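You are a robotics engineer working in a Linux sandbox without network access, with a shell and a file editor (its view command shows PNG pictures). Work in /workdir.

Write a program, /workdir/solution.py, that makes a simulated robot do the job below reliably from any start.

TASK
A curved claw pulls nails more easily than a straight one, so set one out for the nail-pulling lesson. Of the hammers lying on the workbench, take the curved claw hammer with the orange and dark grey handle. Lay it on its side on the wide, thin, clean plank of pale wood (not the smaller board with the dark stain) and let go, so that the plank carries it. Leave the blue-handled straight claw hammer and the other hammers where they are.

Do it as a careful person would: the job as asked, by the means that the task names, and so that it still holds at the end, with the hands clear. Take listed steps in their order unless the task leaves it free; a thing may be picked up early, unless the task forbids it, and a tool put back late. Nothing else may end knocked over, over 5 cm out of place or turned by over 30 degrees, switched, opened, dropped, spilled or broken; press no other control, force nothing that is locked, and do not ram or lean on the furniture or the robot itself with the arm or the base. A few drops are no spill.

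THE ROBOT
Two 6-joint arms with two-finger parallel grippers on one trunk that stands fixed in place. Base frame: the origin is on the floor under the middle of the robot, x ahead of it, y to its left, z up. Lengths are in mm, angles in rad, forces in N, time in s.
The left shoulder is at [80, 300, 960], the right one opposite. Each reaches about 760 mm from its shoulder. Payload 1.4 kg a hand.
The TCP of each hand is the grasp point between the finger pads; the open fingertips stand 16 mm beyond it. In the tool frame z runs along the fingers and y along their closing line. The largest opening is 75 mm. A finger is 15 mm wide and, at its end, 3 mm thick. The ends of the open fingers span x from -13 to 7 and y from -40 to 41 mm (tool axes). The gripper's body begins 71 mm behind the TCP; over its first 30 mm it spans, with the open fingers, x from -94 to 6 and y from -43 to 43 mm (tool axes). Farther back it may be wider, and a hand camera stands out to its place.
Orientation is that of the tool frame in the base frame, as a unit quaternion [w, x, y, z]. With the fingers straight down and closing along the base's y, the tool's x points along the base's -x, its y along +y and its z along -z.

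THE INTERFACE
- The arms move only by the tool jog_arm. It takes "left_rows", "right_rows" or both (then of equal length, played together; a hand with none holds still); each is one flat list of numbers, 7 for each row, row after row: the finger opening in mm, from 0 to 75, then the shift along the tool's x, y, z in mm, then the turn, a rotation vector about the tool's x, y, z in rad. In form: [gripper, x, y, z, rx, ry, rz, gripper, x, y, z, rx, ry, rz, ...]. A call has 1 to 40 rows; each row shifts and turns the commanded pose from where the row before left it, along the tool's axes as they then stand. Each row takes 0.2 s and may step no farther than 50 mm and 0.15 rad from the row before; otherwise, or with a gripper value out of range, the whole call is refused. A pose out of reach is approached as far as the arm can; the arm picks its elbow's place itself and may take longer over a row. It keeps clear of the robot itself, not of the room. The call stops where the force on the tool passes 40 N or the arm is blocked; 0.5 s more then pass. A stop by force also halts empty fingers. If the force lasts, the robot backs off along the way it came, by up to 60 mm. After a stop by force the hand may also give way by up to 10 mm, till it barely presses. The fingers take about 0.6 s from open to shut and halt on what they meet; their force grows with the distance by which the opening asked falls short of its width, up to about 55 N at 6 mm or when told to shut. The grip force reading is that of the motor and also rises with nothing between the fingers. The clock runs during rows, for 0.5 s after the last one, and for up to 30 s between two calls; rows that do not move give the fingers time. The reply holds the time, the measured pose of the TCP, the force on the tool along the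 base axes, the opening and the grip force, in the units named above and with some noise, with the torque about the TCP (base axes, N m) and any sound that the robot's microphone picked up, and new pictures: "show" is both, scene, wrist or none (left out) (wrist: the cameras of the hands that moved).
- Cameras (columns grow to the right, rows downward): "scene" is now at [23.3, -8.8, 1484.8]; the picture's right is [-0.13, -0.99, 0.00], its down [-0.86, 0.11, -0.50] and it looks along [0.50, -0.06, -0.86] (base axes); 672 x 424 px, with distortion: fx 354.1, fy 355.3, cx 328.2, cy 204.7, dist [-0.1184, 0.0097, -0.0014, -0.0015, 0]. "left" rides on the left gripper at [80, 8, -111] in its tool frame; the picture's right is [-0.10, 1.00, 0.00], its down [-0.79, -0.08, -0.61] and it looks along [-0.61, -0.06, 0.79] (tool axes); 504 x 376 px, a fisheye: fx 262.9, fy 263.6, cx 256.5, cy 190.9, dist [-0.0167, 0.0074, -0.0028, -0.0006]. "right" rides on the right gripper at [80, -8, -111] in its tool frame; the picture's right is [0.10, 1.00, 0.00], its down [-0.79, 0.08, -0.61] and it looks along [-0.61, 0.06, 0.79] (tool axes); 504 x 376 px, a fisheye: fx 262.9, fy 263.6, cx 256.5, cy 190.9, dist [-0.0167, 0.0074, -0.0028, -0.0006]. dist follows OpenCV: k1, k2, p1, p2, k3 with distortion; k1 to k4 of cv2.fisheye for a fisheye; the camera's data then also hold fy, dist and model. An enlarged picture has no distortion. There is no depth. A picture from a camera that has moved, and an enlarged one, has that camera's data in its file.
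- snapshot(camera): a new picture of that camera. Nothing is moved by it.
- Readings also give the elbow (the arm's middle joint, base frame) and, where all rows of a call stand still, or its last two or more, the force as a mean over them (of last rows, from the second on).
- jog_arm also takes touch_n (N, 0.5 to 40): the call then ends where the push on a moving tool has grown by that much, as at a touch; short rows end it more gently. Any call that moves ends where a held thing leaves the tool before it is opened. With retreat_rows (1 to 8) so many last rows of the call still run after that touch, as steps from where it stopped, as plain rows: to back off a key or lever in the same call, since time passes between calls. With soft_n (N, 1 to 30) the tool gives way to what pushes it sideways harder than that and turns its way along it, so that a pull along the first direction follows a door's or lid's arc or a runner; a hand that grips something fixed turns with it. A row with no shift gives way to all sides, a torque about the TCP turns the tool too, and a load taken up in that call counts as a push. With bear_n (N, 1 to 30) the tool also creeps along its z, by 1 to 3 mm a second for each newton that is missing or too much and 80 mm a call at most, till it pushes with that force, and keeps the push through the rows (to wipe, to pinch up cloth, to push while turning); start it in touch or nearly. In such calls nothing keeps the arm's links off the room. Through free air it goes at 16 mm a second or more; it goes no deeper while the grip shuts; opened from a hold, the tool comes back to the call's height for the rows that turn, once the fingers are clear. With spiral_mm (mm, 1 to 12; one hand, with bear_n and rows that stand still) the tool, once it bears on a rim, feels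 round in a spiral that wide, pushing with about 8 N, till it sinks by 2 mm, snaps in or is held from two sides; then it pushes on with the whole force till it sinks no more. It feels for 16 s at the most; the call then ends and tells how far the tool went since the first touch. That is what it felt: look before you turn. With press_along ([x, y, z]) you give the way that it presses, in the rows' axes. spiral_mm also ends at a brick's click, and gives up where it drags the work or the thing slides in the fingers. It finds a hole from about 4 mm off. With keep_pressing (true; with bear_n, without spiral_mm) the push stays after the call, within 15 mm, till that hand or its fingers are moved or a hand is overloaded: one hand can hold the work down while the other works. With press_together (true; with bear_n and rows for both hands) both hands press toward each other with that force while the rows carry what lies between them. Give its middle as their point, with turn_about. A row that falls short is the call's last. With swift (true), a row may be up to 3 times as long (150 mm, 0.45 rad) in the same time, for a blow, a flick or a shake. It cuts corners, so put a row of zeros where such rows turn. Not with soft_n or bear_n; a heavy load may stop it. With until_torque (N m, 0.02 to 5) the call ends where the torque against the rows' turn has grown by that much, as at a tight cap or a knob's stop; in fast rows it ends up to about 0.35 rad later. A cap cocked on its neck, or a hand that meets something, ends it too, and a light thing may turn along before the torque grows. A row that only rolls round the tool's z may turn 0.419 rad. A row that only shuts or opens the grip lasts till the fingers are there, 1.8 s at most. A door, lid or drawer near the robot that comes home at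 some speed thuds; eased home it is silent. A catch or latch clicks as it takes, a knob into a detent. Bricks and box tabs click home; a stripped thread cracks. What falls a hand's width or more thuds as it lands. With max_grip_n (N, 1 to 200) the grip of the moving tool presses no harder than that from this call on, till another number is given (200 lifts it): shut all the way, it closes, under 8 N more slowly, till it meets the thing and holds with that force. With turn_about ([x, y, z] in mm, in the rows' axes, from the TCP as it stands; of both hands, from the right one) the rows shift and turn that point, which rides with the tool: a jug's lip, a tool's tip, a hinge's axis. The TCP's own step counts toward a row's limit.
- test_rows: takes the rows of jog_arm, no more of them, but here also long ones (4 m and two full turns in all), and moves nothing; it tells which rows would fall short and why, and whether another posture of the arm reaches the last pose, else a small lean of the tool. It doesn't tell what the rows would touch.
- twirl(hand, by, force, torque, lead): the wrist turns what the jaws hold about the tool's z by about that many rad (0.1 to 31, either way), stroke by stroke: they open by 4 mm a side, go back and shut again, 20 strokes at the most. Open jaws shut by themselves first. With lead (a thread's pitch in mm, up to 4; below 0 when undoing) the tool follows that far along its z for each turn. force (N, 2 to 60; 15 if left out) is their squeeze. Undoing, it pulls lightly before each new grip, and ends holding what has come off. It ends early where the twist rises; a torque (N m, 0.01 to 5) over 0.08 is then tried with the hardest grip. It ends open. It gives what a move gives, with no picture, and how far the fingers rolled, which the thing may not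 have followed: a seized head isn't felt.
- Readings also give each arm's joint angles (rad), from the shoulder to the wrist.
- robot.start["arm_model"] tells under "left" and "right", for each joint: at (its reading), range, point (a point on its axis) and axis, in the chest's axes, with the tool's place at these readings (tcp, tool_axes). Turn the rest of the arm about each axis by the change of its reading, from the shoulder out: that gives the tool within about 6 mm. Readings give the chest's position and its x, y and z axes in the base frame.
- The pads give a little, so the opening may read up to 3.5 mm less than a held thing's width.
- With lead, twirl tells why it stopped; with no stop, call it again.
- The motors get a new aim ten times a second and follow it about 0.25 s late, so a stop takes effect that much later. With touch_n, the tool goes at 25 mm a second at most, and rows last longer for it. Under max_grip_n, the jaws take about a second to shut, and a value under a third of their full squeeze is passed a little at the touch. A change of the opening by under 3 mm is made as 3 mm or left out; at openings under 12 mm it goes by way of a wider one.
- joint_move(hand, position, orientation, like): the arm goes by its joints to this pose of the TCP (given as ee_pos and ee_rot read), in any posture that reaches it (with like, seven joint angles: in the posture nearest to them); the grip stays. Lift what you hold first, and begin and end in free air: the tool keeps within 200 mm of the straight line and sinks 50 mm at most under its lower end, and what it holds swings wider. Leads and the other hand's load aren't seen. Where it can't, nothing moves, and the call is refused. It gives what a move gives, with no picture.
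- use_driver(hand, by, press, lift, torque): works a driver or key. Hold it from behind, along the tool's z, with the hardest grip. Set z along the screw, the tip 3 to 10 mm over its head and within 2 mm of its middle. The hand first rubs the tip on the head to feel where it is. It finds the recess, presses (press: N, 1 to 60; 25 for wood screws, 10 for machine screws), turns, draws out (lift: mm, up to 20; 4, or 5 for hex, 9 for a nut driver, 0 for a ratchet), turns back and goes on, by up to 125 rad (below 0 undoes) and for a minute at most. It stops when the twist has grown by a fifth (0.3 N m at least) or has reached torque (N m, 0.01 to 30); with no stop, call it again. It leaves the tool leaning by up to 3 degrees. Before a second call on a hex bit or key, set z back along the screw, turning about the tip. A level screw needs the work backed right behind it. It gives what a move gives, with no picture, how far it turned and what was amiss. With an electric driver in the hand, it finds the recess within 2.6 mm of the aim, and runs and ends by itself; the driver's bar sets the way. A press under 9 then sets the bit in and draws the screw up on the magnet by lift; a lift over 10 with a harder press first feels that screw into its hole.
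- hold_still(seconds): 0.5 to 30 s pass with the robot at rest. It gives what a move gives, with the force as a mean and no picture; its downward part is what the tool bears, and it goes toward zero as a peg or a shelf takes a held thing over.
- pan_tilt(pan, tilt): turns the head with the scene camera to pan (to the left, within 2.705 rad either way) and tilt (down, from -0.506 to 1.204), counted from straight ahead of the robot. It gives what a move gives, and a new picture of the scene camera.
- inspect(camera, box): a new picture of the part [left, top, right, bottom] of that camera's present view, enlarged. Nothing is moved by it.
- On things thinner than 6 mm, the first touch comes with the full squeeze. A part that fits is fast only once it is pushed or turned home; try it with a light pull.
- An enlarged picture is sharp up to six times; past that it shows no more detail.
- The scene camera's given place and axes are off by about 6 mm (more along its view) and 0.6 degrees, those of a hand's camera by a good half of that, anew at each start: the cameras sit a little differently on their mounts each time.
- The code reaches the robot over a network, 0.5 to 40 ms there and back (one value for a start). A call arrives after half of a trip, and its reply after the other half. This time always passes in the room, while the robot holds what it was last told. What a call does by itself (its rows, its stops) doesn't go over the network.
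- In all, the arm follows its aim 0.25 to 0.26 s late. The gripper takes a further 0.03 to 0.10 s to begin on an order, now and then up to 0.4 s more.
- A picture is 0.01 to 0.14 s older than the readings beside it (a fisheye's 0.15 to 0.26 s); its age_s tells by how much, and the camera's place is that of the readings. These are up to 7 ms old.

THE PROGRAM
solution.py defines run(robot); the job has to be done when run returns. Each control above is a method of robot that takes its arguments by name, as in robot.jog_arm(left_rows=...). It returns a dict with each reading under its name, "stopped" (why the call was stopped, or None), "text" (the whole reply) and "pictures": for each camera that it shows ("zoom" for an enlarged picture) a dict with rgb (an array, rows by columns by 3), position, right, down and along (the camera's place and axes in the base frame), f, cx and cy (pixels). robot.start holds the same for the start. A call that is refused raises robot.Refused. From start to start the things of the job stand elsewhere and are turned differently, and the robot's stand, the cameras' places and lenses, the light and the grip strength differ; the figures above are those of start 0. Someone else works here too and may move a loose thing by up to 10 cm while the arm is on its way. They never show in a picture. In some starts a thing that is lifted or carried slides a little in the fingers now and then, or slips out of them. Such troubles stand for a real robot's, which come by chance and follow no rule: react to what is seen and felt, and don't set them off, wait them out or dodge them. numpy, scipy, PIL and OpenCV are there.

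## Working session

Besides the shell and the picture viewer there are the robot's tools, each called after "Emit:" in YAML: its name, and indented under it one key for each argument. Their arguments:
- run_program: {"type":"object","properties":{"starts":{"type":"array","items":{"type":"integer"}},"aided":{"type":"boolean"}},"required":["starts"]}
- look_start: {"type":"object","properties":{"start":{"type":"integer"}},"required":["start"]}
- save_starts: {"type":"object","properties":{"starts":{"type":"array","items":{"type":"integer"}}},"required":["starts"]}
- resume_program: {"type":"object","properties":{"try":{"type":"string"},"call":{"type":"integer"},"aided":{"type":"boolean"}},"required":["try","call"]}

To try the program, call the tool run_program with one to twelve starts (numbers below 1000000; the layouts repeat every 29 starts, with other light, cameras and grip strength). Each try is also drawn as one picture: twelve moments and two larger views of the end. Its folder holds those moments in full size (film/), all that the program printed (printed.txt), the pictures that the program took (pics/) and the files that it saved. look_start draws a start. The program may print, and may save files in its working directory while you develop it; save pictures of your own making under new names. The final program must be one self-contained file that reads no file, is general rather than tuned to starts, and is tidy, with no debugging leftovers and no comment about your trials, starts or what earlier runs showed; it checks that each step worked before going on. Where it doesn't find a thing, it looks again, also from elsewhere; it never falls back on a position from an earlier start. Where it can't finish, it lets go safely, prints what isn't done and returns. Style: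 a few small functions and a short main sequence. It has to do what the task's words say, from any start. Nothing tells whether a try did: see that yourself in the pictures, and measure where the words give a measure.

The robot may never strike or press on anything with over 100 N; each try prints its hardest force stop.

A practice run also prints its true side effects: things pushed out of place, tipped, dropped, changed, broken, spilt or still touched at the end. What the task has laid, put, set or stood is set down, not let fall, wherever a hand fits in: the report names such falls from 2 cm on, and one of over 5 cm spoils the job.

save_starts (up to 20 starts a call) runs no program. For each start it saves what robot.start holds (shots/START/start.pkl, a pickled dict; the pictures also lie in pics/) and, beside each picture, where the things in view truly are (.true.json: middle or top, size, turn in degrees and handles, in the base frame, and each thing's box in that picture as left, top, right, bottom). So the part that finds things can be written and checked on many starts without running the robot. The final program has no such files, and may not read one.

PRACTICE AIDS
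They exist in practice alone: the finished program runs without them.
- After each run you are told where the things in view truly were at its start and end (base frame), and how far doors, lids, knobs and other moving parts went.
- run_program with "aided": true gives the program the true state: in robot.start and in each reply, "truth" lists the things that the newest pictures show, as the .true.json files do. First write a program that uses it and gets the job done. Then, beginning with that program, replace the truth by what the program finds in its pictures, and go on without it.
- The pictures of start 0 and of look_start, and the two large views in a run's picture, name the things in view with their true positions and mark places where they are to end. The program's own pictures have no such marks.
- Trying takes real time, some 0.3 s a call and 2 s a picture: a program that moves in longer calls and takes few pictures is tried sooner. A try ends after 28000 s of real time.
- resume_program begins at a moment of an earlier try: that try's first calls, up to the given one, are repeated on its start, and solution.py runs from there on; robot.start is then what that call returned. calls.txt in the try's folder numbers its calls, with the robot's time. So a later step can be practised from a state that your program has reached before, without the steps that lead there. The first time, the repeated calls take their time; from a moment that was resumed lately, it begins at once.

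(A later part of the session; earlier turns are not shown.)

```bash
cd /workdir; cat > dev/base.py <<'E'
import numpy as np, cv2, pickle, time
from scipy.spatial.transform import Rotation as Rot
np.set_printoptions(precision=2, suppress=True, linewidth=200)

def pose(r, hand):
    w, x, y, z = r[hand + "_ee_rot"]
    return np.array(r[hand + "_ee_pos"], float), Rot.from_quat([x, y, z, w]).as_matrix()

def tool(yaw, tilt):
    return Rot.from_euler("ZY", [yaw, np.pi - tilt]).as_matrix()

def rows_to(p0, R0, p1, R1, grip, step=30, turn=0.1):
    rv = Rot.from_matrix(R0.T @ R1).as_rotvec()
    n = int(max(1, np.ceil(np.linalg.norm(p1 - p0) / step), np.ceil(np.linalg.norm(rv) / turn)))
    out = []
    for i in range(n):
        Ri = R0 @ Rot.from_rotvec(rv * i / n).as_matrix()
        out += [grip, *(Ri.T @ (p1 - p0) / n), *(rv / n)]
    return [float(v) for v in out]

LOG = []
def go(robot, r, hand, p1, R1, grip, step=30, label='', **kw):
    p0, R0 = pose(r, hand)
    r = robot.jog_arm(**{hand + "_rows": rows_to(p0, R0, np.array(p1, float), R1, grip, step)}, **kw)
    p, R = pose(r, hand)
    print(label, 't', r['clock'], 'err', p - p1, 'rot', np.degrees(Rot.from_matrix(R @ R1.T).as_rotvec()), 'F', r[hand + '_force'], 'M', r[hand + '_moment'], 'w', r[hand + '_grip_width'], r[hand + '_gripper_force'], r['stopped'])
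    LOG.append((label, r))
    return r

def thing(r, name):
    t = r['truth']
    if isinstance(t, dict):
        t = t.get('things', t)
    for x in t:
        if x['name'].startswith(name):
            return x
E
cat > dev/e1.py <<'E'
def run(robot):
    r = robot.start
    print(r['truth'])
    h = thing(r, 'orange'); b = h['box']
    z = robot.inspect(camera='scene', box=[b[0]-30, b[1]-5, b[2]+30, b[3]+5]); LOG.append(('zoom', z))
    print(z['text']); print({k: (v.shape if k == 'rgb' else v) for k, v in z['pictures']['zoom'].items()})
    c = np.array(h['centre'])
    g = c + [-85, 0, 0]
    p, R = pose(r, 'right')
    r = go(robot, r, 'right', p + [0, 0, 100], tool(0, 0.2), 75, label='up')
    print(r['text'])
    r = go(robot, r, 'right', g + [-90, 0, 130], tool(0, 0.3), 75, label='over', show='both')
    print(r['text']); print(r['truth'])
    r = go(robot, r, 'right', g + [-90, 0, 130], tool(0, 0.3), 75, label='over again')
    r = go(robot, r, 'right', g + [-90, 0, 130], tool(0, 0.3), 75, label='over again')
    r = robot.jog_arm(right_rows=[75,0,0,0,0,0,0]); print(pose(r,'right')[0])
    r = robot.jog_arm(right_rows=[75,0,0,0,0,0,0]); print(pose(r,'right')[0])
    r = go(robot, r, 'right', g + [-20, 0, 80], tool(0, 0.55), 75, label='near', show='both')
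    r = go(robot, r, 'right', g + [0, 0, 45], tool(0, 0.55), 75, label='nearer', show='both')
    z = robot.inspect(camera='right', box=[150, 100, 350, 300]); LOG.append(('zoom', z))
    print({k: (v.shape if k == 'rgb' else v) for k, v in z['pictures']['zoom'].items()})
    t = robot.test_rows(right_rows=[75,-300,0,300,0,0,0]); print(t)
    pickle.dump(LOG, open('log.pkl', 'wb'))
E
cat dev/base.py dev/e1.py > solution.py
```

```text
(no output)
```

Emit:
run_program:
  starts: [0]
  aided: true

```text
start 0: the program crashed; ended at 0 s after 0 calls; force stops 0; side effects: none; picture: runs/003_start0/film.png
truly, at the start (base frame, mm): orange curved claw hammer middle [667.0, -181.0, 894.0], turned -90.0 degrees; thin plank middle [654.0, 64.0, 886.0], turned 146.0 degrees; blue straight claw hammer middle [656.0, -384.0, 895.0], turned -90.0 degrees; gripping tool drawer middle [629.0, 390.0, 746.0], slid to 0.0 (shut 0.0, open 360.0); measuring tool drawer middle [629.0, -110.0, 746.0], slid to 0.0 (shut 0.0, open 360.0); tack tray middle [710.0, 400.0, 891.0], turned -90.0 degrees; bench scale tare button middle [644.0, 575.0, 899.0], slid to -0.0 (shut 0.0, open 2.0)
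truly, at the end (base frame, mm): orange curved claw hammer middle [667.0, -181.0, 894.0], turned -90.0 degrees; thin plank middle [654.0, 64.0, 886.0], turned 146.0 degrees; blue straight claw hammer middle [656.0, -384.0, 895.0], turned -90.0 degrees; gripping tool drawer middle [629.0, 390.0, 746.0], slid to 0.0 (shut 0.0, open 360.0); measuring tool drawer middle [629.0, -110.0, 746.0], slid to 0.0 (shut 0.0, open 360.0); tack tray middle [710.0, 400.0, 891.0], turned -90.0 degrees; bench scale tare button middle [644.0, 575.0, 899.0], slid to -0.0 (shut 0.0, open 2.0)
truly, parts that move: gripping tool drawer slides from 0 (shut) to 360 (open) mm: 0 at the start, 0 to 0 on the way, 0 at the end; measuring tool drawer slides from 0 (shut) to 360 (open) mm: 0 at the start, 0 to 0 on the way, 0 at the end; bench scale tare button slides from 0 (shut) to 2 (open) mm: -0 at the start, -0 to -0 on the way, -0 at the end
[{'name': 'orange curved claw hammer', 'centre': [667.0, -181.0, 894.0], 'size': [120.0, 29.0, 333.0], 'yaw': -90.0, 'tilt': 90, 'foot_top_z': [878.0, 910.0]}, {'name': 'thin plank', 'centre': [654.0, 64.0, 886.0], 'size': [280.0, 180.0, 12.0], 'yaw': 146.0, 'tilt': 0, 'foot_top_z': [880.0, 892.0]}, {'name': 'blue straight claw hammer', 'centre': [656.0, -384.0, 895.0], 'size': [151.0, 31.0, 352.0], 'yaw': -90.0, 'tilt': 90, 'foot_top_z': [877.0, 912.0]}, {'name': 'gripping tool drawer', 'centre': [629.0, 390.0, 746.0], 'handles': [[396.0, 390.0, 760.0]], 'moves': 'slides', 'axis': [-1.0, 0.0, 0.0], 'now': 0.0, 'shut_open': [0.0, 360.0]}, {'name': 'measuring tool drawer', 'centre': [629.0, -110.0, 746.0], 'handles': [[396.0, -110.0, 760.0]], 'moves': 'slides', 'axis': [-1.0, 0.0, 0.0], 'now': 0.0, 'shut_open': [0.0, 360.0]}, {'name': 'tack tray', 'centre':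 [710.0, 400.0, 891.0], 'size': [125.0, 95.0, 22.0], 'yaw': -90.0, 'tilt': 0, 'foot_top_z': [880.0, 902.0]}, {'name': 'bench scale tare button', 'centre': [644.0, 575.0, 899.0], 'handles': [[644.0, 575.0, 901.0]], 'moves': 'slides', 'axis': [0.0, 0.0, -1.0], 'now': -0.0, 'shut_open': [0.0, 2.0]}]
Traceback (most recent call last):
  File "solution.py", line 40, in run
    h = thing(r, 'orange'); b = h['box']
                                ~^^^^^^^
KeyError: 'box'
```

```bash
cd /workdir; sed -i "s/; b = h\['box'\]/; b = [347, 49, 402, 151]/; s/^    print(r\['truth'\])$//; s/; print(r\['truth'\])//" dev/e1.py; cat dev/base.py dev/e1.py > solution.py
```

```text
(no output)
```

Emit:
run_program:
  starts: [0]
  aided: true

```text
start 0: the program ran to its end; ended at 9 s after 11 calls; force stops 0; side effects: none; picture: runs/004_start0/film.png
truly, at the start (base frame, mm): orange curved claw hammer middle [667.0, -181.0, 894.0], turned -90.0 degrees; thin plank middle [654.0, 64.0, 886.0], turned 146.0 degrees; blue straight claw hammer middle [656.0, -384.0, 895.0], turned -90.0 degrees; gripping tool drawer middle [629.0, 390.0, 746.0], slid to 0.0 (shut 0.0, open 360.0); measuring tool drawer middle [629.0, -110.0, 746.0], slid to 0.0 (shut 0.0, open 360.0); tack tray middle [710.0, 400.0, 891.0], turned -90.0 degrees; bench scale tare button middle [644.0, 575.0, 899.0], slid to -0.0 (shut 0.0, open 2.0)
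truly, at the end (base frame, mm): orange curved claw hammer middle [667.0, -181.0, 894.0], turned -90.0 degrees; thin plank middle [654.0, 64.0, 886.0], turned 146.0 degrees; blue straight claw hammer middle [656.0, -384.0, 895.0], turned -90.0 degrees; measuring tool drawer middle [629.0, -110.0, 746.0], slid to 0.0 (shut 0.0, open 360.0); started spike middle [920.0, -190.0, 991.0], turned -90.0 degrees; deep nail middle [920.0, -110.0, 960.0], turned -90.0 degrees; started tack middle [920.0, -250.0, 973.0], turned -90.0 degrees; started dowel middle [920.0, -305.0, 977.0], turned -90.0 degrees; gripping tool drawer middle [629.0, 390.0, 746.0], slid to 0.0 (shut 0.0, open 360.0); tall nail middle [920.0, 50.0, 982.0], turned -90.0 degrees; tack tray middle [710.0, 400.0, 891.0], turned -90.0 degrees; bench scale tare button middle [644.0, 575.0, 899.0], slid to -0.0 (shut 0.0, open 2.0); tack middle [728.0, 440.0, 886.0], turned -90.0 degrees
truly, parts that move: gripping tool drawer slides from 0 (shut) to 360 (open) mm: 0 at the start, 0 to 0 on the way, 0 at the end; measuring tool drawer slides from 0 (shut) to 360 (open) mm: 0 at the start, 0 to 0 on the way, 0 at the end; bench scale tare button slides from 0 (shut) to 2 (open) mm: -0 at the start, -0 to -0 on the way, -0 at the end
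on': array([ 453.3, -190.6,  996.7]), 'right': array([-0.08,  1.  , -0.05]), 'down': array([0.34, 0.07, 0.94]), 'along': array([ 0.94,  0.05, -0.34]), 'f': 587.2, 'cx': 270.2, 'cy': 226.2, 'age_s': 0.179, 'rgb': (504, 504, 3)}
{'stopped': None, 'text': "right hand would fall short: row 1 (row 1: the arm can't take that pose from this posture; short by 371.0 mm and 0.0 rad; no clear posture reaches the last pose from here)", 'right hand would fall short': "row 1 (row 1: the arm can't take that pose from this posture; short by 371.0 mm and 0.0 rad; no clear posture reaches the last pose from here)", 'truth': [{'name': 'orange curved claw hammer', 'centre': [667.0, -181.0, 894.0], 'size': [120.0, 29.0, 333.0], 'yaw': -90.0, 'tilt': 90, 'foot_top_z': [878.0, 910.0]}, {'name': 'thin plank', 'centre': [654.0, 64.0, 886.0], 'size': [280.0, 180.0, 12.0], 'yaw': 146.0, 'tilt': 0, 'foot_top_z': [880.0, 892.0]}, {'name': 'blue straight claw hammer', 'centre': [656.0, -384.0, 895.0], 'size': [151.0, 31.0, 352.0], 'yaw': -90.0, 'tilt': 90, 'foot_top_z': [877.0, 912.0]}, {'name': 'measuring tool drawer', 'centre': [629.0, -110.0, 746.0], 'handles': [[396.0, -110.0, 760.0]], 'moves': 'slides', 'axis': [-1.0, 0.0, 0.0], 'now': 0.0, 'shut_open': [0.0, 360.0]}, {'name': 'started spike', 'centre': [920.0, -190.0, 991.0], 'size': [9.0, 9.0, 85.0], 'yaw': -90.0, 'tilt': 0, 'foot_top_z': [949.0, 1034.0]}, {'name': 'deep nail', 'centre': [920.0, -110.0, 960.0], 'size': [7.0, 7.0, 51.0], 'yaw': -90.0, 'tilt': 0, 'foot_top_z': [935.0, 986.0]}, {'name': 'started tack', 'centre': [920.0, -250.0, 973.0], 'size': [6.0, 6.0, 19.0], 'yaw': -90.0, 'tilt': 0, 'foot_top_z': [964.0, 983.0]}, {'name': 'started dowel', 'centre': [920.0, -305.0, 977.0], 'size': [10.0, 10.0, 40.0], 'yaw': -90.0, 'tilt': 0, 'foot_top_z':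 [957.0, 997.0]}, {'name': 'gripping tool drawer', 'centre': [629.0, 390.0, 746.0], 'handles': [[396.0, 390.0, 760.0]], 'moves': 'slides', 'axis': [-1.0, 0.0, 0.0], 'now': 0.0, 'shut_open': [0.0, 360.0]}, {'name': 'tall nail', 'centre': [920.0, 50.0, 982.0], 'size': [7.0, 7.0, 51.0], 'yaw': -90.0, 'tilt': 0, 'foot_top_z': [957.0, 1008.0]}, {'name': 'tack tray', 'centre': [710.0, 400.0, 891.0], 'size': [125.0, 95.0, 22.0], 'yaw': -90.0, 'tilt': 0, 'foot_top_z': [880.0, 902.0]}, {'name': 'bench scale tare button', 'centre': [644.0, 575.0, 899.0], 'handles': [[644.0, 575.0, 901.0]], 'moves': 'slides', 'axis': [0.0, 0.0, -1.0], 'now': -0.0, 'shut_open': [0.0, 2.0]}], 'pictures': {}}
```

```bash
cd /workdir; ls -R runs/004_start0 | head -50; cut -c1-260 runs/004_start0/printed.txt | grep -v '^left' | head -70; cat runs/004_start0/calls.txt | cut -c1-150
```

```text
runs/004_start0:
calls.txt
film
film.png
log.pkl
pics
printed.txt
solution.py

runs/004_start0/film:
00_0s.png
01_0s.png
02_4s.png
03_4s.png
04_4s.png
05_8s.png
06_8s.png
07_9s.png
08_9s.png
09_9s.png
10_9s.png
11_9s.png

runs/004_start0/pics:
000_left.json
000_left.png
000_right.json
000_right.png
000_scene.json
000_scene.png
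001_zoom.json
001_zoom.png
003_right.json
003_right.png
003_scene.json
003_scene.png
008_right.json
008_right.png
008_scene.json
008_scene.png
009_right.json
009_right.png
009_scene.json
009_scene.png
010_zoom.json
010_zoom.png
3.60 times; it has an f, cx and cy of its own
{'position': array([  23.3,   -8.8, 1484.8]), 'right': array([-0.13, -0.99,  0.  ]), 'down': array([-0.86,  0.11, -0.5 ]), 'along': array([ 0.5 , -0.06, -0.86]), 'f': 1275.5, 'cx': 162.2, 'cy': 597.3, 'age_s': 0.029, 'rgb': (422, 672, 3)}
up t 1.4 err [-0.9  0.  -2.2] rot [0.1  0.44 0.13] F [5.2, -0.2, 2.0] M [0.05, 0.06, -0.06] w 75.0 0.1 None
clock: 1.4
right_ee_pos: [305.7, -297.5, 982.4]
right_ee_rot: [0.096, -0.001, 0.995, 0.001]
right_force: [5.2, -0.2, 2.0]
right_moment: [0.05, 0.06, -0.06]
right_grip_width: 75.0
right_gripper_force: 0.1
right_joint angles: [0.009, -0.112, 0.0, 1.904, 1.155, 1.571, 0.005]
right_elbow: [51.1, -300.0, 1222.0]
right joints allow a turn about the tool's z of: [2.094, -2.094]
chest position: [-0.0, -0.0, 959.9]
chest axes: [[1.0, 0.0, 0.0], [0.0, 1.0, 0.0], [0.0, 0.0, 1.0]]
head pan, tilt: [-0.126, 1.042]
over t 3.6 err [ 0.3 -2.   6.8] rot [ 0.11 -0.64  0.02] F [-9.5, -4.2, -6.1] M [0.02, -0.07, 0.06] w 75.0 0.1 None
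clock: 3.6
right_ee_pos: [492.3, -183.0, 1030.8]
right_ee_rot: [0.155, 0.0, 0.988, 0.001]
right_force: [-9.5, -4.2, -6.1]
right_moment: [0.02, -0.07, 0.06]
right_grip_width: 75.0
right_gripper_force: 0.1
right_joint angles: [0.269, 0.705, 0.0, 0.646, 1.489, 1.651, 0.257]
right_elbow: [243.9, -249.2, 1161.1]
right joints allow a turn about the tool's z of: [1.745, -2.443]
chest position: [-0.0, -0.0, 959.9]
chest axes: [[1.0, 0.0, 0.0], [0.0, 1.0, 0.0], [0.0, 0.0, 1.0]]
head pan, tilt: [-0.126, 1.042]
over again t 4.4 err [0.9 0.2 0.2] rot [-0.02  0.05  0.11] F [6.9, 1.6, 4.4] M [-0.02, 0.05, 0.0] w 75.0 0.1 None
over again t 5.1 err [ 0.4  0.3 -1.6] rot [-0.13  0.28  0.1 ] F [2.1, 1.2, 1.7] M [0.03, 0.05, 0.03] w 75.0 0.0 None
[ 492.4 -180.7 1022.4]
[ 492.4 -180.6 1022.4]
near t 7.7 err [-1.2  4.1 -4.6] rot [0.   0.55 0.  ] F [4.2, 1.7, 2.3] M [0.08, 0.1, -0.03] w 75.0 0.2 None
nearer t 8.6 err [-1.2 -2.3  6.3] rot [-0.02 -0.76 -0.36] F [-1.3, -0.6, 0.1] M [0.0, 0.05, -0.05] w 75.0 0.0 None
{'position': array([ 453.3, -190.6,  996.7]), 'right': array([-0.08,  1.  , -0.05]), 'down': array([0.34, 0.07, 0.94]), 'along': array([ 0.94,  0.05, -0.34]), 'f': 587.2, 'cx': 270.2, 'cy': 226.2, 'age_s': 0.179, 'rgb': (504, 504, 3)}
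{'stopped': None, 'text': "right hand would fall short: row 1 (row 1: the arm can't take that pose from this posture; short by 371.0 mm and 0.0 rad; no clear posture reaches the last pose from here)", 'right hand would fall short': "row 1 (row 1: the arm can't
1 0.0 s inspect
2 1.4 s jog_arm
3 3.6 s jog_arm
4 4.4 s jog_arm
5 5.1 s jog_arm
6 5.8 s jog_arm
7 6.5 s jog_arm
8 7.7 s jog_arm
9 8.6 s jog_arm
10 8.6 s inspect
11 8.6 s test_rows
```

```bash
cd /workdir; cat > dev/mont.py <<'E'
import sys,cv2,numpy as np
out=sys.argv[1]; cols=int(sys.argv[2]); W=int(sys.argv[3])
ims=[cv2.imread(f) for f in sys.argv[4:]]
ims=[cv2.resize(i,(W,int(i.shape[0]*W/i.shape[1])),interpolation=cv2.INTER_AREA if i.shape[1]>W else cv2.INTER_CUBIC) for i in ims]
rows=[]
for k in range(0,len(ims),cols):
    r=ims[k:k+cols]; H=max(i.shape[0] for i in r)
    r=[np.pad(i,((0,H-i.shape[0]),(0,0),(0,0))) for i in r]+[np.zeros((H,W,3),np.uint8)]*(cols-len(r))
    rows.append(np.hstack(r))
cv2.imwrite(out,np.vstack(rows))
E
P=runs/004_start0/pics; python3 dev/mont.py dev/m.jpg 3 560 $P/001_zoom.png $P/003_scene.png $P/009_scene.png $P/003_right.png $P/008_right.png $P/009_right.png; cat $P/001_zoom.json $P/009_right.json $P/009_scene.json
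```

```text
{"position": [23.3, -8.8, 1484.8], "right": [-0.126, -0.992, 0.0], "down": [-0.8568, 0.1088, -0.5041], "along": [0.5001, -0.0635, -0.8637], "f": 1275.5, "cx": 162.2, "cy": 597.3, "age_s": 0.029}{"position": [453.3, -190.6, 996.7], "right": [-0.0755, 0.9959, -0.0516], "down": [0.3391, 0.0743, 0.9378], "along": [0.9377, 0.0533, -0.3434], "f": 262.9, "cx": 256.5, "cy": 190.9, "fy": 263.6, "dist": [-0.0167, 0.0074, -0.0028, -0.0006], "model": "fisheye", "age_s": 0.159}{"position": [23.3, -8.8, 1484.8], "right": [-0.126, -0.992, 0.0], "down": [-0.8568, 0.1088, -0.5041], "along": [0.5001, -0.0635, -0.8637], "f": 354.1, "cx": 328.2, "cy": 204.7, "fy": 355.3, "dist": [-0.1184, 0.0097, -0.0014, -0.0015, 0], "model": "radial", "age_s": 0.028}
```

View /workdir/dev/m.jpg

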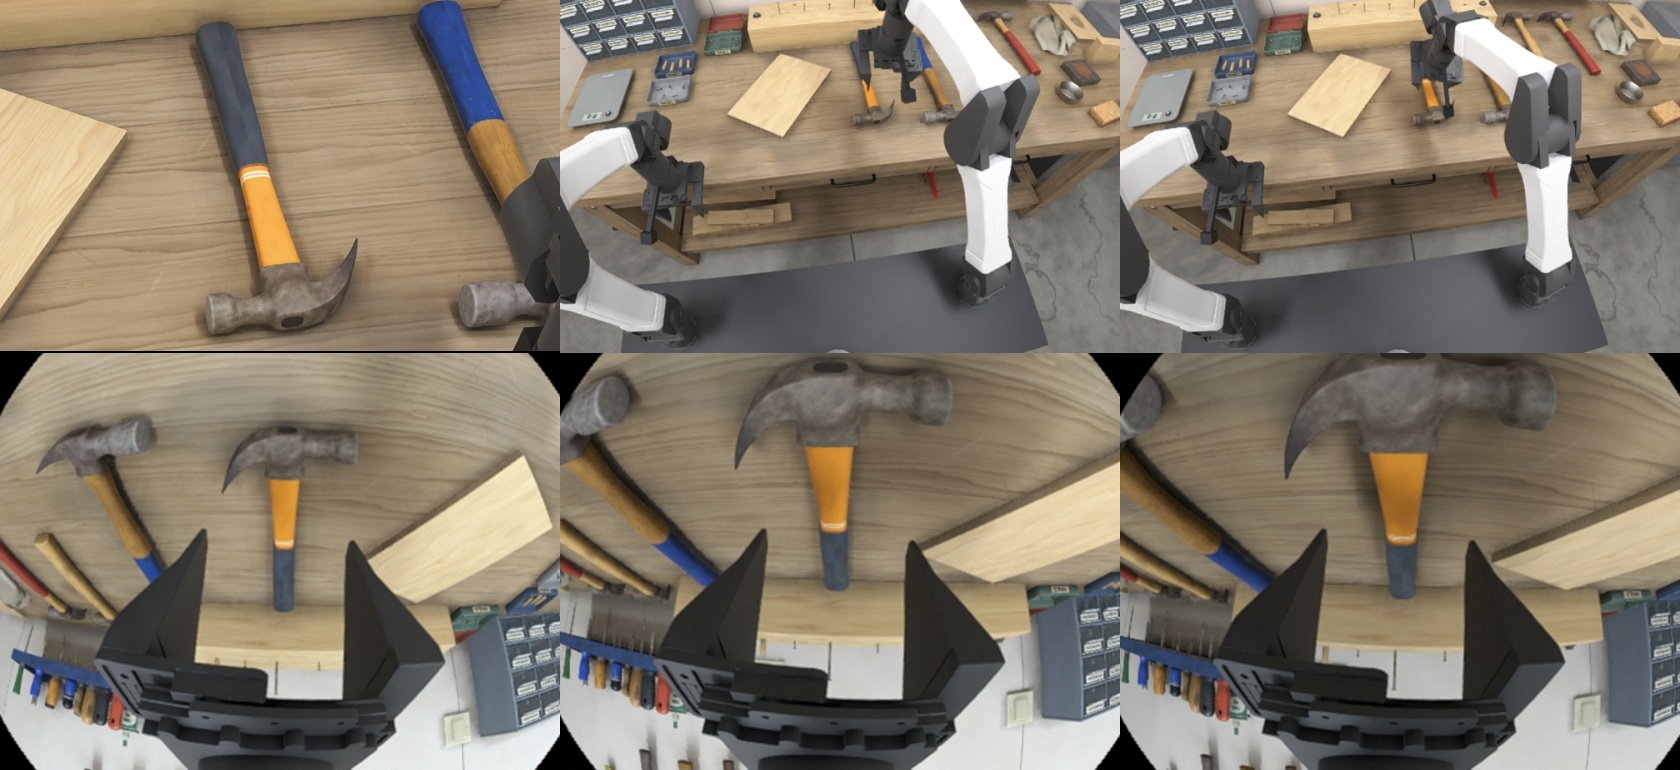

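```bash
cd /workdir; cat > dev/cam.py <<'E'
import numpy as np, cv2
def project(pic, P):
    d = np.asarray(P, float) - pic["position"]
    x, y, z = d @ pic["right"], d @ pic["down"], d @ pic["along"]
    k = pic.get("dist")
    if pic.get("model") == "fisheye":
        r = np.maximum(np.hypot(x, y), 1e-9)
        t = np.arctan2(r, z)
        s = t * (1 + k[0] * t**2 + k[1] * t**4 + k[2] * t**6 + k[3] * t**8) / r
        u, v = x * s, y * s
    else:
        z = np.maximum(z, 1e-6)
        u, v = x / z, y / z
        if k is not None:
            r2 = np.minimum(u * u + v * v, 3.0)
            s = 1 + k[0] * r2 + k[1] * r2**2 + k[4] * r2**3
            u, v = (u * s + 2 * k[2] * u * v + k[3] * (r2 + 2 * u * u), v * s + k[2] * (r2 + 2 * v * v) + 2 * k[3] * u * v)
    return np.stack([pic["f"] * u + pic["cx"], pic.get("fy", pic["f"]) * v + pic["cy"]], -1)
def top(pic, x0, x1, y0, y1, z, res):
    X, Y = np.meshgrid(np.arange(x1, x0, -res), np.arange(y1, y0, -res), indexing='ij')
    uv = project(pic, np.stack([X, Y, np.full_like(X, z, dtype=float)], -1)).astype(np.float32)
    return cv2.remap(pic['rgb'], uv[..., 0], uv[..., 1], cv2.INTER_LINEAR)
E
python3 - <<'E'
import sys; sys.path.insert(0,'dev')
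from cam import *
import pickle
L=pickle.load(open('runs/004_start0/log.pkl','rb'))
ims=[]
for lab,cam in (('zoom','zoom'),('over','right'),('near','right')):
    r=[x for l,x in L if l==lab][0]
    im=top(r['pictures'][cam],470,860,-271,-91,894,0.4)[:,:,::-1].copy()
    for x in range(480,860,20):
        v=int((860-x)/0.4); cv2.line(im,(0,v),(30,v),(0,255,255),1); cv2.putText(im,str(x),(32,v+4),0,0.4,(0,255,255))
    for y in range(-261,-90,20):
        u=int((-91-y)/0.4); cv2.line(im,(u,950),(u,975),(0,255,255),1); cv2.putText(im,str(y+181),(u-10,945),0,0.4,(0,255,255))
    cv2.rectangle(im,(int(30/0.4),int((860-833.5)/0.4)),(int(150/0.4),int((860-500.5)/0.4)),(255,0,255))
    ims.append(im)
cv2.imwrite('dev/m.jpg',np.hstack(ims))
E
```

```text
(no output)
```

View /workdir/dev/m.jpg

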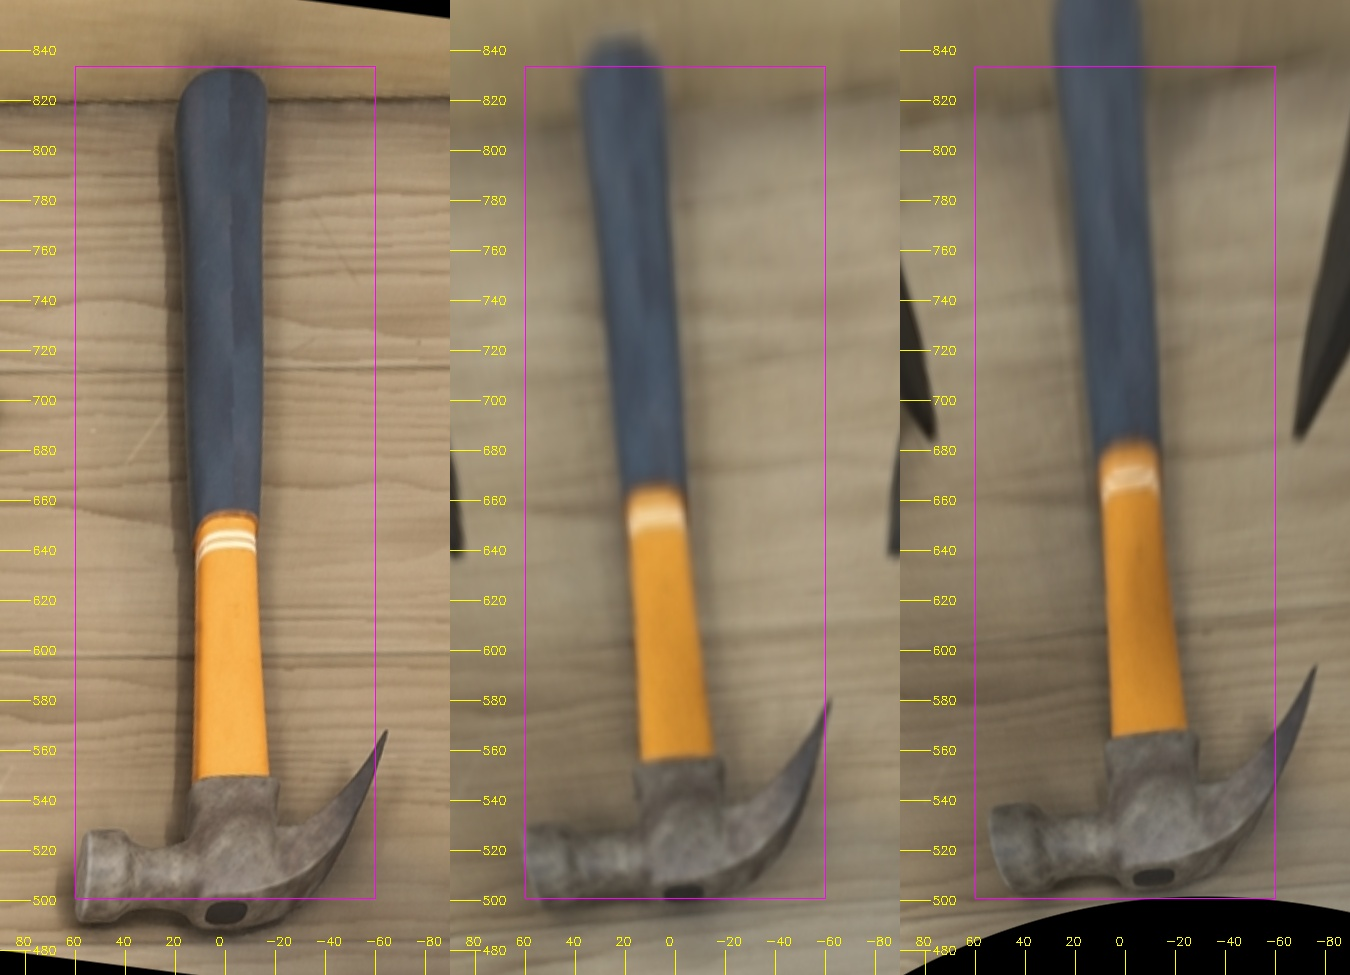

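```bash
cd /workdir; cat > dev/reach.py <<'E'
import numpy as np, json, pickle
from scipy.spatial.transform import Rotation as Rot
def ik(side, p, yaw, tilt):
    # returns stretch, j4 bend, j5, roll
    z = np.stack([np.sin(tilt)*np.cos(yaw), np.sin(tilt)*np.sin(yaw), -np.cos(tilt)+0*yaw], -1)
    x = np.stack([-np.cos(tilt)*np.cos(yaw), -np.cos(tilt)*np.sin(yaw), -np.sin(tilt)+0*yaw], -1)
    W = p - 166.6*z - 44*x - [60, 300*side, 960]
    a = np.arctan2(W[...,1], W[...,0]); r = np.hypot(W[...,0], W[...,1]) - 20
    zr = z[...,0]*np.cos(a)+z[...,1]*np.sin(a)
    pitch = np.arctan2(z[...,2], zr)
    u, v = r - 73.9*np.cos(pitch), W[...,2] - 73.9*np.sin(pitch)
    d = np.hypot(u, v)
    fore = np.arctan2(v, u) - np.arccos(np.clip((d*d+252.2**2-264**2)/(2*d*252.2), -1, 1))
    n = np.stack([-np.sin(a), np.cos(a), 0*a], -1)
    a5 = np.cross(z, n); a5 /= np.linalg.norm(a5, axis=-1, keepdims=True)
    roll = np.arccos(np.clip(-(a5*x).sum(-1), -1, 1))
    return d, fore - pitch, roll
def ok(side, p, yaw, tilt, dmax=508):
    d, b, roll = ik(side, p, yaw, tilt)
    return (d < dmax) & (b < 1.72) & (roll < 1.95)
if __name__ == '__main__':
    print(ik(-1, np.array([492.3,-183,1030.8]), np.array(0.), np.array(0.311)))
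    SG = 75
    for i in range(29):
        t = {x['name']: x for x in json.load(open(f'shots/{i}/pics/000_scene.true.json'))['things']}
        H = np.array(t['orange curved claw hammer']['centre']); P = np.array(t['thin plank']['centre']); py = np.radians(t['thin plank']['yaw'])
        g = H + [-166.5+SG, 0, 0]
        tl = np.radians(np.arange(0, 41, 5.))
        line = f'{i:2d} '
        Y, U, V = [a.ravel() for a in np.meshgrid(np.radians(np.arange(-180,180,5.)), np.arange(-140,141,7.), np.arange(-90,91,7.))]
        def marg(s, t):
            return np.minimum(140-abs(U+(s-SG)*np.cos(Y)-t*np.sin(Y)), 90-abs(V+(s-SG)*np.sin(Y)+t*np.cos(Y)))
        hm = np.min([marg(5,60),marg(35,60),marg(0,0),marg(20,-40),marg(65,-60)],0)
        over = sum((marg(s,0)<0)*5. for s in range(0,333,5))
        k = (hm>12)&(marg(166,0)>15)
        G = np.stack([P[0]+U*np.cos(py)-V*np.sin(py), P[1]+U*np.sin(py)+V*np.cos(py), 0*U+907],-1)
        endx = G[:,0]+(333-SG)*np.cos(Y+py)+15
        k &= endx < H[0]+167
        for side,nm in ((-1,'R'),(1,'L')):
            pk = [a for a in tl if ok(side, g, np.array(0.), a) and ok(side, g+[-15,0,40], np.array(0.), a)]
            def best(ts):
                b = None
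                for a in ts:
                    f = k & ok(side,G,Y+py,a) & ok(side,G+[0,0,25],Y+py,a)
                    if f.any():
                        j = np.argmin(np.where(f, over, 999))
                        if b is None or over[j] < b[0]-1: b = (over[j], round(np.degrees(a)), round((np.degrees(Y[j])+90)%180-90), round((np.degrees(Y[j]+py)+180)%360-180))
                return '-' if b is None else 'ov%3d t%2d dev%4d yaw%4d'%b
            line += f'| {nm} pick>={round(np.degrees(pk[0])) if pk else "-":>2} {best(pk):26s} any {best(tl):26s}'
        print(line)
E
python3 dev/reach.py
```

```text
(np.float64(506.0012193481042), np.float64(1.7346778641826446), np.float64(0.25736083633252327))
 0 | R pick>=20 -                          any -                         | L pick>= - -                          any ov 50 t40 dev -20 yaw -54 
 1 | R pick>=25 -                          any -                         | L pick>= - -                          any ov130 t40 dev  50 yaw -51 
 2 | R pick>=15 ov130 t40 dev  50 yaw  -6  any ov130 t40 dev  50 yaw  -6 | L pick>= - -                          any ov 50 t 0 dev -20 yaw -76 
 3 | R pick>=15 ov 50 t25 dev -20 yaw  35  any ov 50 t25 dev -20 yaw  35 | L pick>= - -                          any ov 50 t 0 dev -20 yaw  35 
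 4 | R pick>=15 -                          any -                         | L pick>= - -                          any ov 70 t35 dev  15 yaw -52 
 5 | R pick>=10 ov 50 t30 dev -20 yaw  -3  any ov 50 t30 dev -20 yaw  -3 | L pick>= - -                          any ov 50 t20 dev -20 yaw  -3 
 6 | R pick>=20 ov 50 t30 dev -20 yaw -11  any ov 50 t30 dev -20 yaw -11 | L pick>= - -                          any ov 50 t15 dev -20 yaw -11 
 7 | R pick>=10 ov 50 t20 dev -20 yaw  28  any ov 50 t20 dev -20 yaw  28 | L pick>= - -                          any ov 50 t 0 dev -20 yaw  28 
 8 | R pick>=10 ov 50 t40 dev -20 yaw  59  any ov 50 t40 dev -20 yaw  59 | L pick>= - -                          any ov 55 t35 dev  30 yaw -71 
 9 | R pick>=20 -                          any -                         | L pick>= - -                          any ov 55 t25 dev  30 yaw -75 
10 | R pick>=15 ov 55 t40 dev  30 yaw  17  any ov 55 t40 dev  30 yaw  17 | L pick>= - -                          any ov 50 t 0 dev -20 yaw -33 
11 | R pick>=10 -                          any -                         | L pick>= - -                          any ov110 t35 dev  40 yaw  42 
12 | R pick>=15 ov 55 t30 dev  30 yaw  36  any ov 55 t30 dev  30 yaw  36 | L pick>= - -                          any ov 50 t 0 dev -20 yaw -14 
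13 | R pick>= 0 ov 50 t25 dev -20 yaw -18  any ov 50 t25 dev -20 yaw -18 | L pick>= - -                          any ov 50 t 0 dev -20 yaw -18 
14 | R pick>=10 ov 50 t30 dev -20 yaw  -6  any ov 50 t30 dev -20 yaw  -6 | L pick>= - -                          any ov 50 t 5 dev -20 yaw  -6 
15 | R pick>=10 ov 55 t35 dev  30 yaw   4  any ov 55 t35 dev  30 yaw   4 | L pick>= - -                          any ov 50 t10 dev -20 yaw -46 
16 | R pick>= 5 ov 50 t40 dev -20 yaw  45  any ov 50 t40 dev -20 yaw  45 | L pick>= - -                          any ov 55 t30 dev  30 yaw -85 
17 | R pick>=20 ov 50 t40 dev -20 yaw  72  any ov 50 t40 dev -20 yaw  72 | L pick>= - -                          any ov 55 t20 dev  30 yaw -58 
18 | R pick>=10 ov 50 t30 dev -20 yaw  35  any ov 50 t30 dev -20 yaw  35 | L pick>= - -                          any ov 50 t10 dev -20 yaw  35 
19 | R pick>=10 ov 50 t25 dev -20 yaw  60  any ov 50 t25 dev -20 yaw  60 | L pick>= - -                          any ov 50 t 0 dev -20 yaw-120 
20 | R pick>=20 ov 55 t35 dev  30 yaw   8  any ov 55 t35 dev  30 yaw   8 | L pick>= - -                          any ov 50 t 5 dev -20 yaw -42 
21 | R pick>=15 ov 50 t40 dev -20 yaw  -6  any ov 50 t40 dev -20 yaw  -6 | L pick>= - -                          any ov 50 t 5 dev -20 yaw  -6 
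22 | R pick>=10 -                          any -                         | L pick>= - -                          any ov 50 t10 dev -20 yaw -91 
23 | R pick>= 0 ov 50 t25 dev -20 yaw  75  any ov 50 t25 dev -20 yaw  75 | L pick>= - -                          any ov 50 t 0 dev -20 yaw-105 
24 | R pick>=20 ov 50 t35 dev -20 yaw  55  any ov 50 t35 dev -20 yaw  55 | L pick>= - -                          any ov 55 t20 dev  30 yaw -75 
25 | R pick>=10 -                          any -                         | L pick>= - -                          any ov 50 t20 dev -20 yaw -58 
26 | R pick>=10 -                          any -                         | L pick>= - -                          any ov 50 t25 dev -20 yaw -36 
27 | R pick>=20 ov 50 t20 dev -20 yaw  18  any ov 50 t20 dev -20 yaw  18 | L pick>= - -                          any ov 50 t30 dev -20 yaw  18 
28 | R pick>=15 ov 55 t40 dev  30 yaw  56  any ov 55 t40 dev  30 yaw  56 | L pick>= - -                          any ov 50 t 5 dev -20 yaw   6 
```

```bash
cd /workdir; cat > dev/e2.py <<'E'
def rep(r, hand, label):
    p, R = pose(r, hand)
    h = thing(r, 'orange')
    print(label, 't', r['clock'], 'p', p, 'F', r[hand + '_force'], 'M', r[hand + '_moment'], 'w', r[hand + '_grip_width'], r[hand + '_gripper_force'], r['stopped'], h and (h['centre'], h['yaw'], h['tilt'], h['foot_top_z']))
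    LOG.append((label, r))

def down(robot, r, hand, mm, grip, **kw):
    p, R = pose(r, hand)
    return robot.jog_arm(**{hand + '_rows': rows_to(p, R, p - [0, 0, mm], R, grip, 4)}, **kw)

def run(robot):
    r = robot.start
    hand = 'right'
    c = np.array(thing(r, 'orange')['centre'])
    p, R = pose(r, hand)
    r = go(robot, r, hand, p + [0, 0, 100], tool(0, 0.2), 75, label='up')
    for s, tilt in ((75, 0.65), (100, 0.65), (60, 0.65)):
        T = tool(0, tilt)
        c = np.array(thing(r, 'orange')['centre'])
        g = c + [-166.5 + s, 0, 0]
        r = go(robot, r, hand, g + [-10, 0, 70], T, 75, label='over')
        r = go(robot, r, hand, g + [0, 0, 35], T, 75, label='near', show='wrist')
        r = down(robot, r, hand, 55, 75, touch_n=6, show='wrist'); rep(r, hand, 'touch')
        p, R = pose(r, hand)
        r = robot.jog_arm(right_rows=[75, 0, 0, 0, 0, 0, 0] * 5, bear_n=4, press_along=[float(v) for v in R.T @ [0, 0, -1]]); rep(r, hand, 'bear'); print(r['text'].split('\n')[-3:])
        r = go(robot, r, hand, pose(r, hand)[0] + [0, 0, 3], T, 75, label='back')
        r = robot.jog_arm(right_rows=[0, 0, 0, 0, 0, 0, 0] * 2, show='wrist'); rep(r, hand, 'shut')
        p, R = pose(r, hand)
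        r = go(robot, r, hand, p + [-10, 0, 50], T, 0, step=10, label='lift', show='both'); rep(r, hand, 'lifted')
        r = robot.hold_still(seconds=2); r = robot.jog_arm(right_rows=[0, 0, 0, 0, 0, 0, 0] * 2, show='wrist'); rep(r, hand, 'held')
        r = down(robot, r, hand, 70, 0, touch_n=6, show='wrist'); rep(r, hand, 'touch')
        p, R = pose(r, hand)
        r = robot.jog_arm(right_rows=[0, 0, 0, 0, 0, 0, 0] * 5, bear_n=4, press_along=[float(v) for v in R.T @ [0, 0, -1]], show='wrist'); rep(r, hand, 'bear')
        r = robot.jog_arm(right_rows=[75, 0, 0, 0, 0, 0, 0] * 2, show='wrist'); rep(r, hand, 'open')
        r = go(robot, r, hand, pose(r, hand)[0] + [-10, 0, 70], T, 75, label='away', show='wrist'); rep(r, hand, 'away')
    pickle.dump(LOG, open('log.pkl', 'wb'))
E
cat dev/base.py dev/e2.py > solution.py
```

```text
(no output)
```

Emit:
run_program:
  starts: [0]
  aided: true

```text
start 0: the program ran to its end; ended at 61 s after 40 calls; force stops 0; side effects: none; picture: runs/005_start0/film.png
truly, at the start (base frame, mm): orange curved claw hammer middle [667.0, -181.0, 894.0], turned -90.0 degrees; thin plank middle [654.0, 64.0, 886.0], turned 146.0 degrees; blue straight claw hammer middle [656.0, -384.0, 895.0], turned -90.0 degrees; gripping tool drawer middle [629.0, 390.0, 746.0], slid to 0.0 (shut 0.0, open 360.0); measuring tool drawer middle [629.0, -110.0, 746.0], slid to 0.0 (shut 0.0, open 360.0); tack tray middle [710.0, 400.0, 891.0], turned -90.0 degrees; bench scale tare button middle [644.0, 575.0, 899.0], slid to -0.0 (shut 0.0, open 2.0)
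truly, at the end (base frame, mm): orange curved claw hammer middle [591.0, -207.0, 894.0], turned -93.0 degrees; thin plank middle [654.0, 64.0, 886.0], turned 146.0 degrees; blue straight claw hammer middle [656.0, -384.0, 895.0], turned -90.0 degrees; measuring tool drawer middle [629.0, -110.0, 746.0], slid to 0.0 (shut 0.0, open 360.0); gripping tool drawer middle [629.0, 390.0, 746.0], slid to 0.0 (shut 0.0, open 360.0); tack tray middle [710.0, 400.0, 891.0], turned -90.0 degrees; started spike middle [920.0, -190.0, 991.0], turned -90.0 degrees; bench scale tare button middle [644.0, 575.0, 899.0], slid to -0.0 (shut 0.0, open 2.0); started dowel middle [920.0, -305.0, 977.0], turned -90.0 degrees
truly, parts that move: gripping tool drawer slides from 0 (shut) to 360 (open) mm: 0 at the start, 0 to 0 on the way, 0 at the end; measuring tool drawer slides from 0 (shut) to 360 (open) mm: 0 at the start, 0 to 0 on the way, 0 at the end; bench scale tare button slides from 0 (shut) to 2 (open) mm: -0 at the start, -0 to -0 on the way, -0 at the end; finishing tool drawer slides from 0 (shut) to 360 (open) mm: 0 at the start, 0 to 0 on the way, 0 at the end
p [ 545.1 -195.   951.8] F [2.0, -0.4, -2.7] M [0.03, -0.04, 0.04] w 75.0 0.0 None ([618.0, -201.0, 894.0], -93.0, 90, [878.0, 910.0])
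over t 41.4 err [ 0.6 -0.7  4.7] rot [-0.43  0.26 -0.15] F [6.2, 1.8, 1.3] M [-0.01, 0.04, -0.02] w 75.0 0.0 None
near t 42.3 err [0.4 0.8 9.3] rot [ 0.22 -1.44 -0.29] F [0.0, 0.4, 2.4] M [-0.08, 0.1, -0.06] w 75.0 0.1 None
touch t 45.6 p [ 520.1 -196.4  900.6] F [0.2, 0.4, 0.1] M [0.04, -0.02, 0.01] w 75.0 0.1 stopped in row 14 (right hand): the force on the tool changed by as much as was asked; the commanded pose now lies on the row's line, as far along as the tool got ([618.0, -201.0, 894.0], -93.0, 90, [878.0, 910.0])
bear t 47.1 p [ 523.  -196.2  898.4] F [-2.2, -0.1, 4.6] M [-0.15, 0.18, -0.1] w 75.0 0.0 None ([618.0, -201.0, 894.0], -93.0, 90, [878.0, 910.0])
['chest position: [-0.1, -0.0, 959.9]', 'chest axes: [[1.0, 0.0, 0.0001], [0.0, 1.0, 0.0], [-0.0001, 0.0, 1.0]]', 'head pan, tilt: [-0.126, 1.042]']
back t 47.8 err [ 0.7  0.3 -3.7] rot [-0.11 -0.82 -0.04] F [-6.3, -2.0, 0.1] M [0.01, -0.12, -0.04] w 75.0 0.2 None
shut t 49.1 p [ 522.2 -200.3  897.2] F [0.2, -0.5, 2.2] M [-0.01, -0.01, 0.15] w 28.1 55.3 None ([617.0, -205.0, 894.0], -92.0, 90, [878.0, 910.0])
lift t 50.9 err [-15.3  -1.7 -41.4] rot [-1.09  6.97  0.36] F [1.0, 0.2, -8.8] M [-0.09, -0.27, 0.0] w 27.9 54.7 None
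lifted t 50.9 p [ 496.9 -202.   905.8] F [1.0, 0.2, -8.8] M [-0.09, -0.27, 0.0] w 27.9 54.7 None ([591.0, -208.0, 898.0], -93.0, 88, [876.0, 920.0])
held t 54.3 p [ 496.5 -202.2  906.2] F [0.6, 0.2, -7.6] M [-0.05, -0.22, -0.01] w 27.9 54.9 None ([590.0, -208.0, 899.0], -93.0, 88, [876.0, 921.0])
touch t 56.8 p [ 496.4 -201.8  897.7] F [1.5, 1.1, 0.6] M [-0.05, 0.17, 0.0] w 27.9 55.0 stopped in row 10 (right hand): the force on the tool changed by as much as was asked; the commanded pose now lies on the row's line, as far along as the tool got ([591.0, -207.0, 894.0], -93.0, 90, [877.0, 911.0])
bear t 58.3 p [ 496.7 -201.9  897.2] F [3.0, 1.3, 5.8] M [0.04, 0.1, 0.02] w 27.9 54.9 None ([591.0, -207.0, 894.0], -93.0, 90, [877.0, 911.0])
open t 59.6 p [ 499.8 -199.   898. ] F [1.8, 1.0, 4.0] M [-0.13, 0.03, -0.05] w 74.9 0.1 None ([591.0, -207.0, 894.0], -93.0, 90, [878.0, 910.0])
away t 60.7 err [ -1.1  -2.  -14. ] rot [-0.25  1.24  0.04] F [-0.9, -1.4, -0.9] M [0.03, -0.09, 0.03] w 75.0 0.0 None
away t 60.7 p [ 488.7 -201.   954. ] F [-0.9, -1.4, -0.9] M [0.03, -0.09, 0.03] w 75.0 0.0 None ([591.0, -207.0, 894.0], -93.0, 90, [878.0, 910.0])
```

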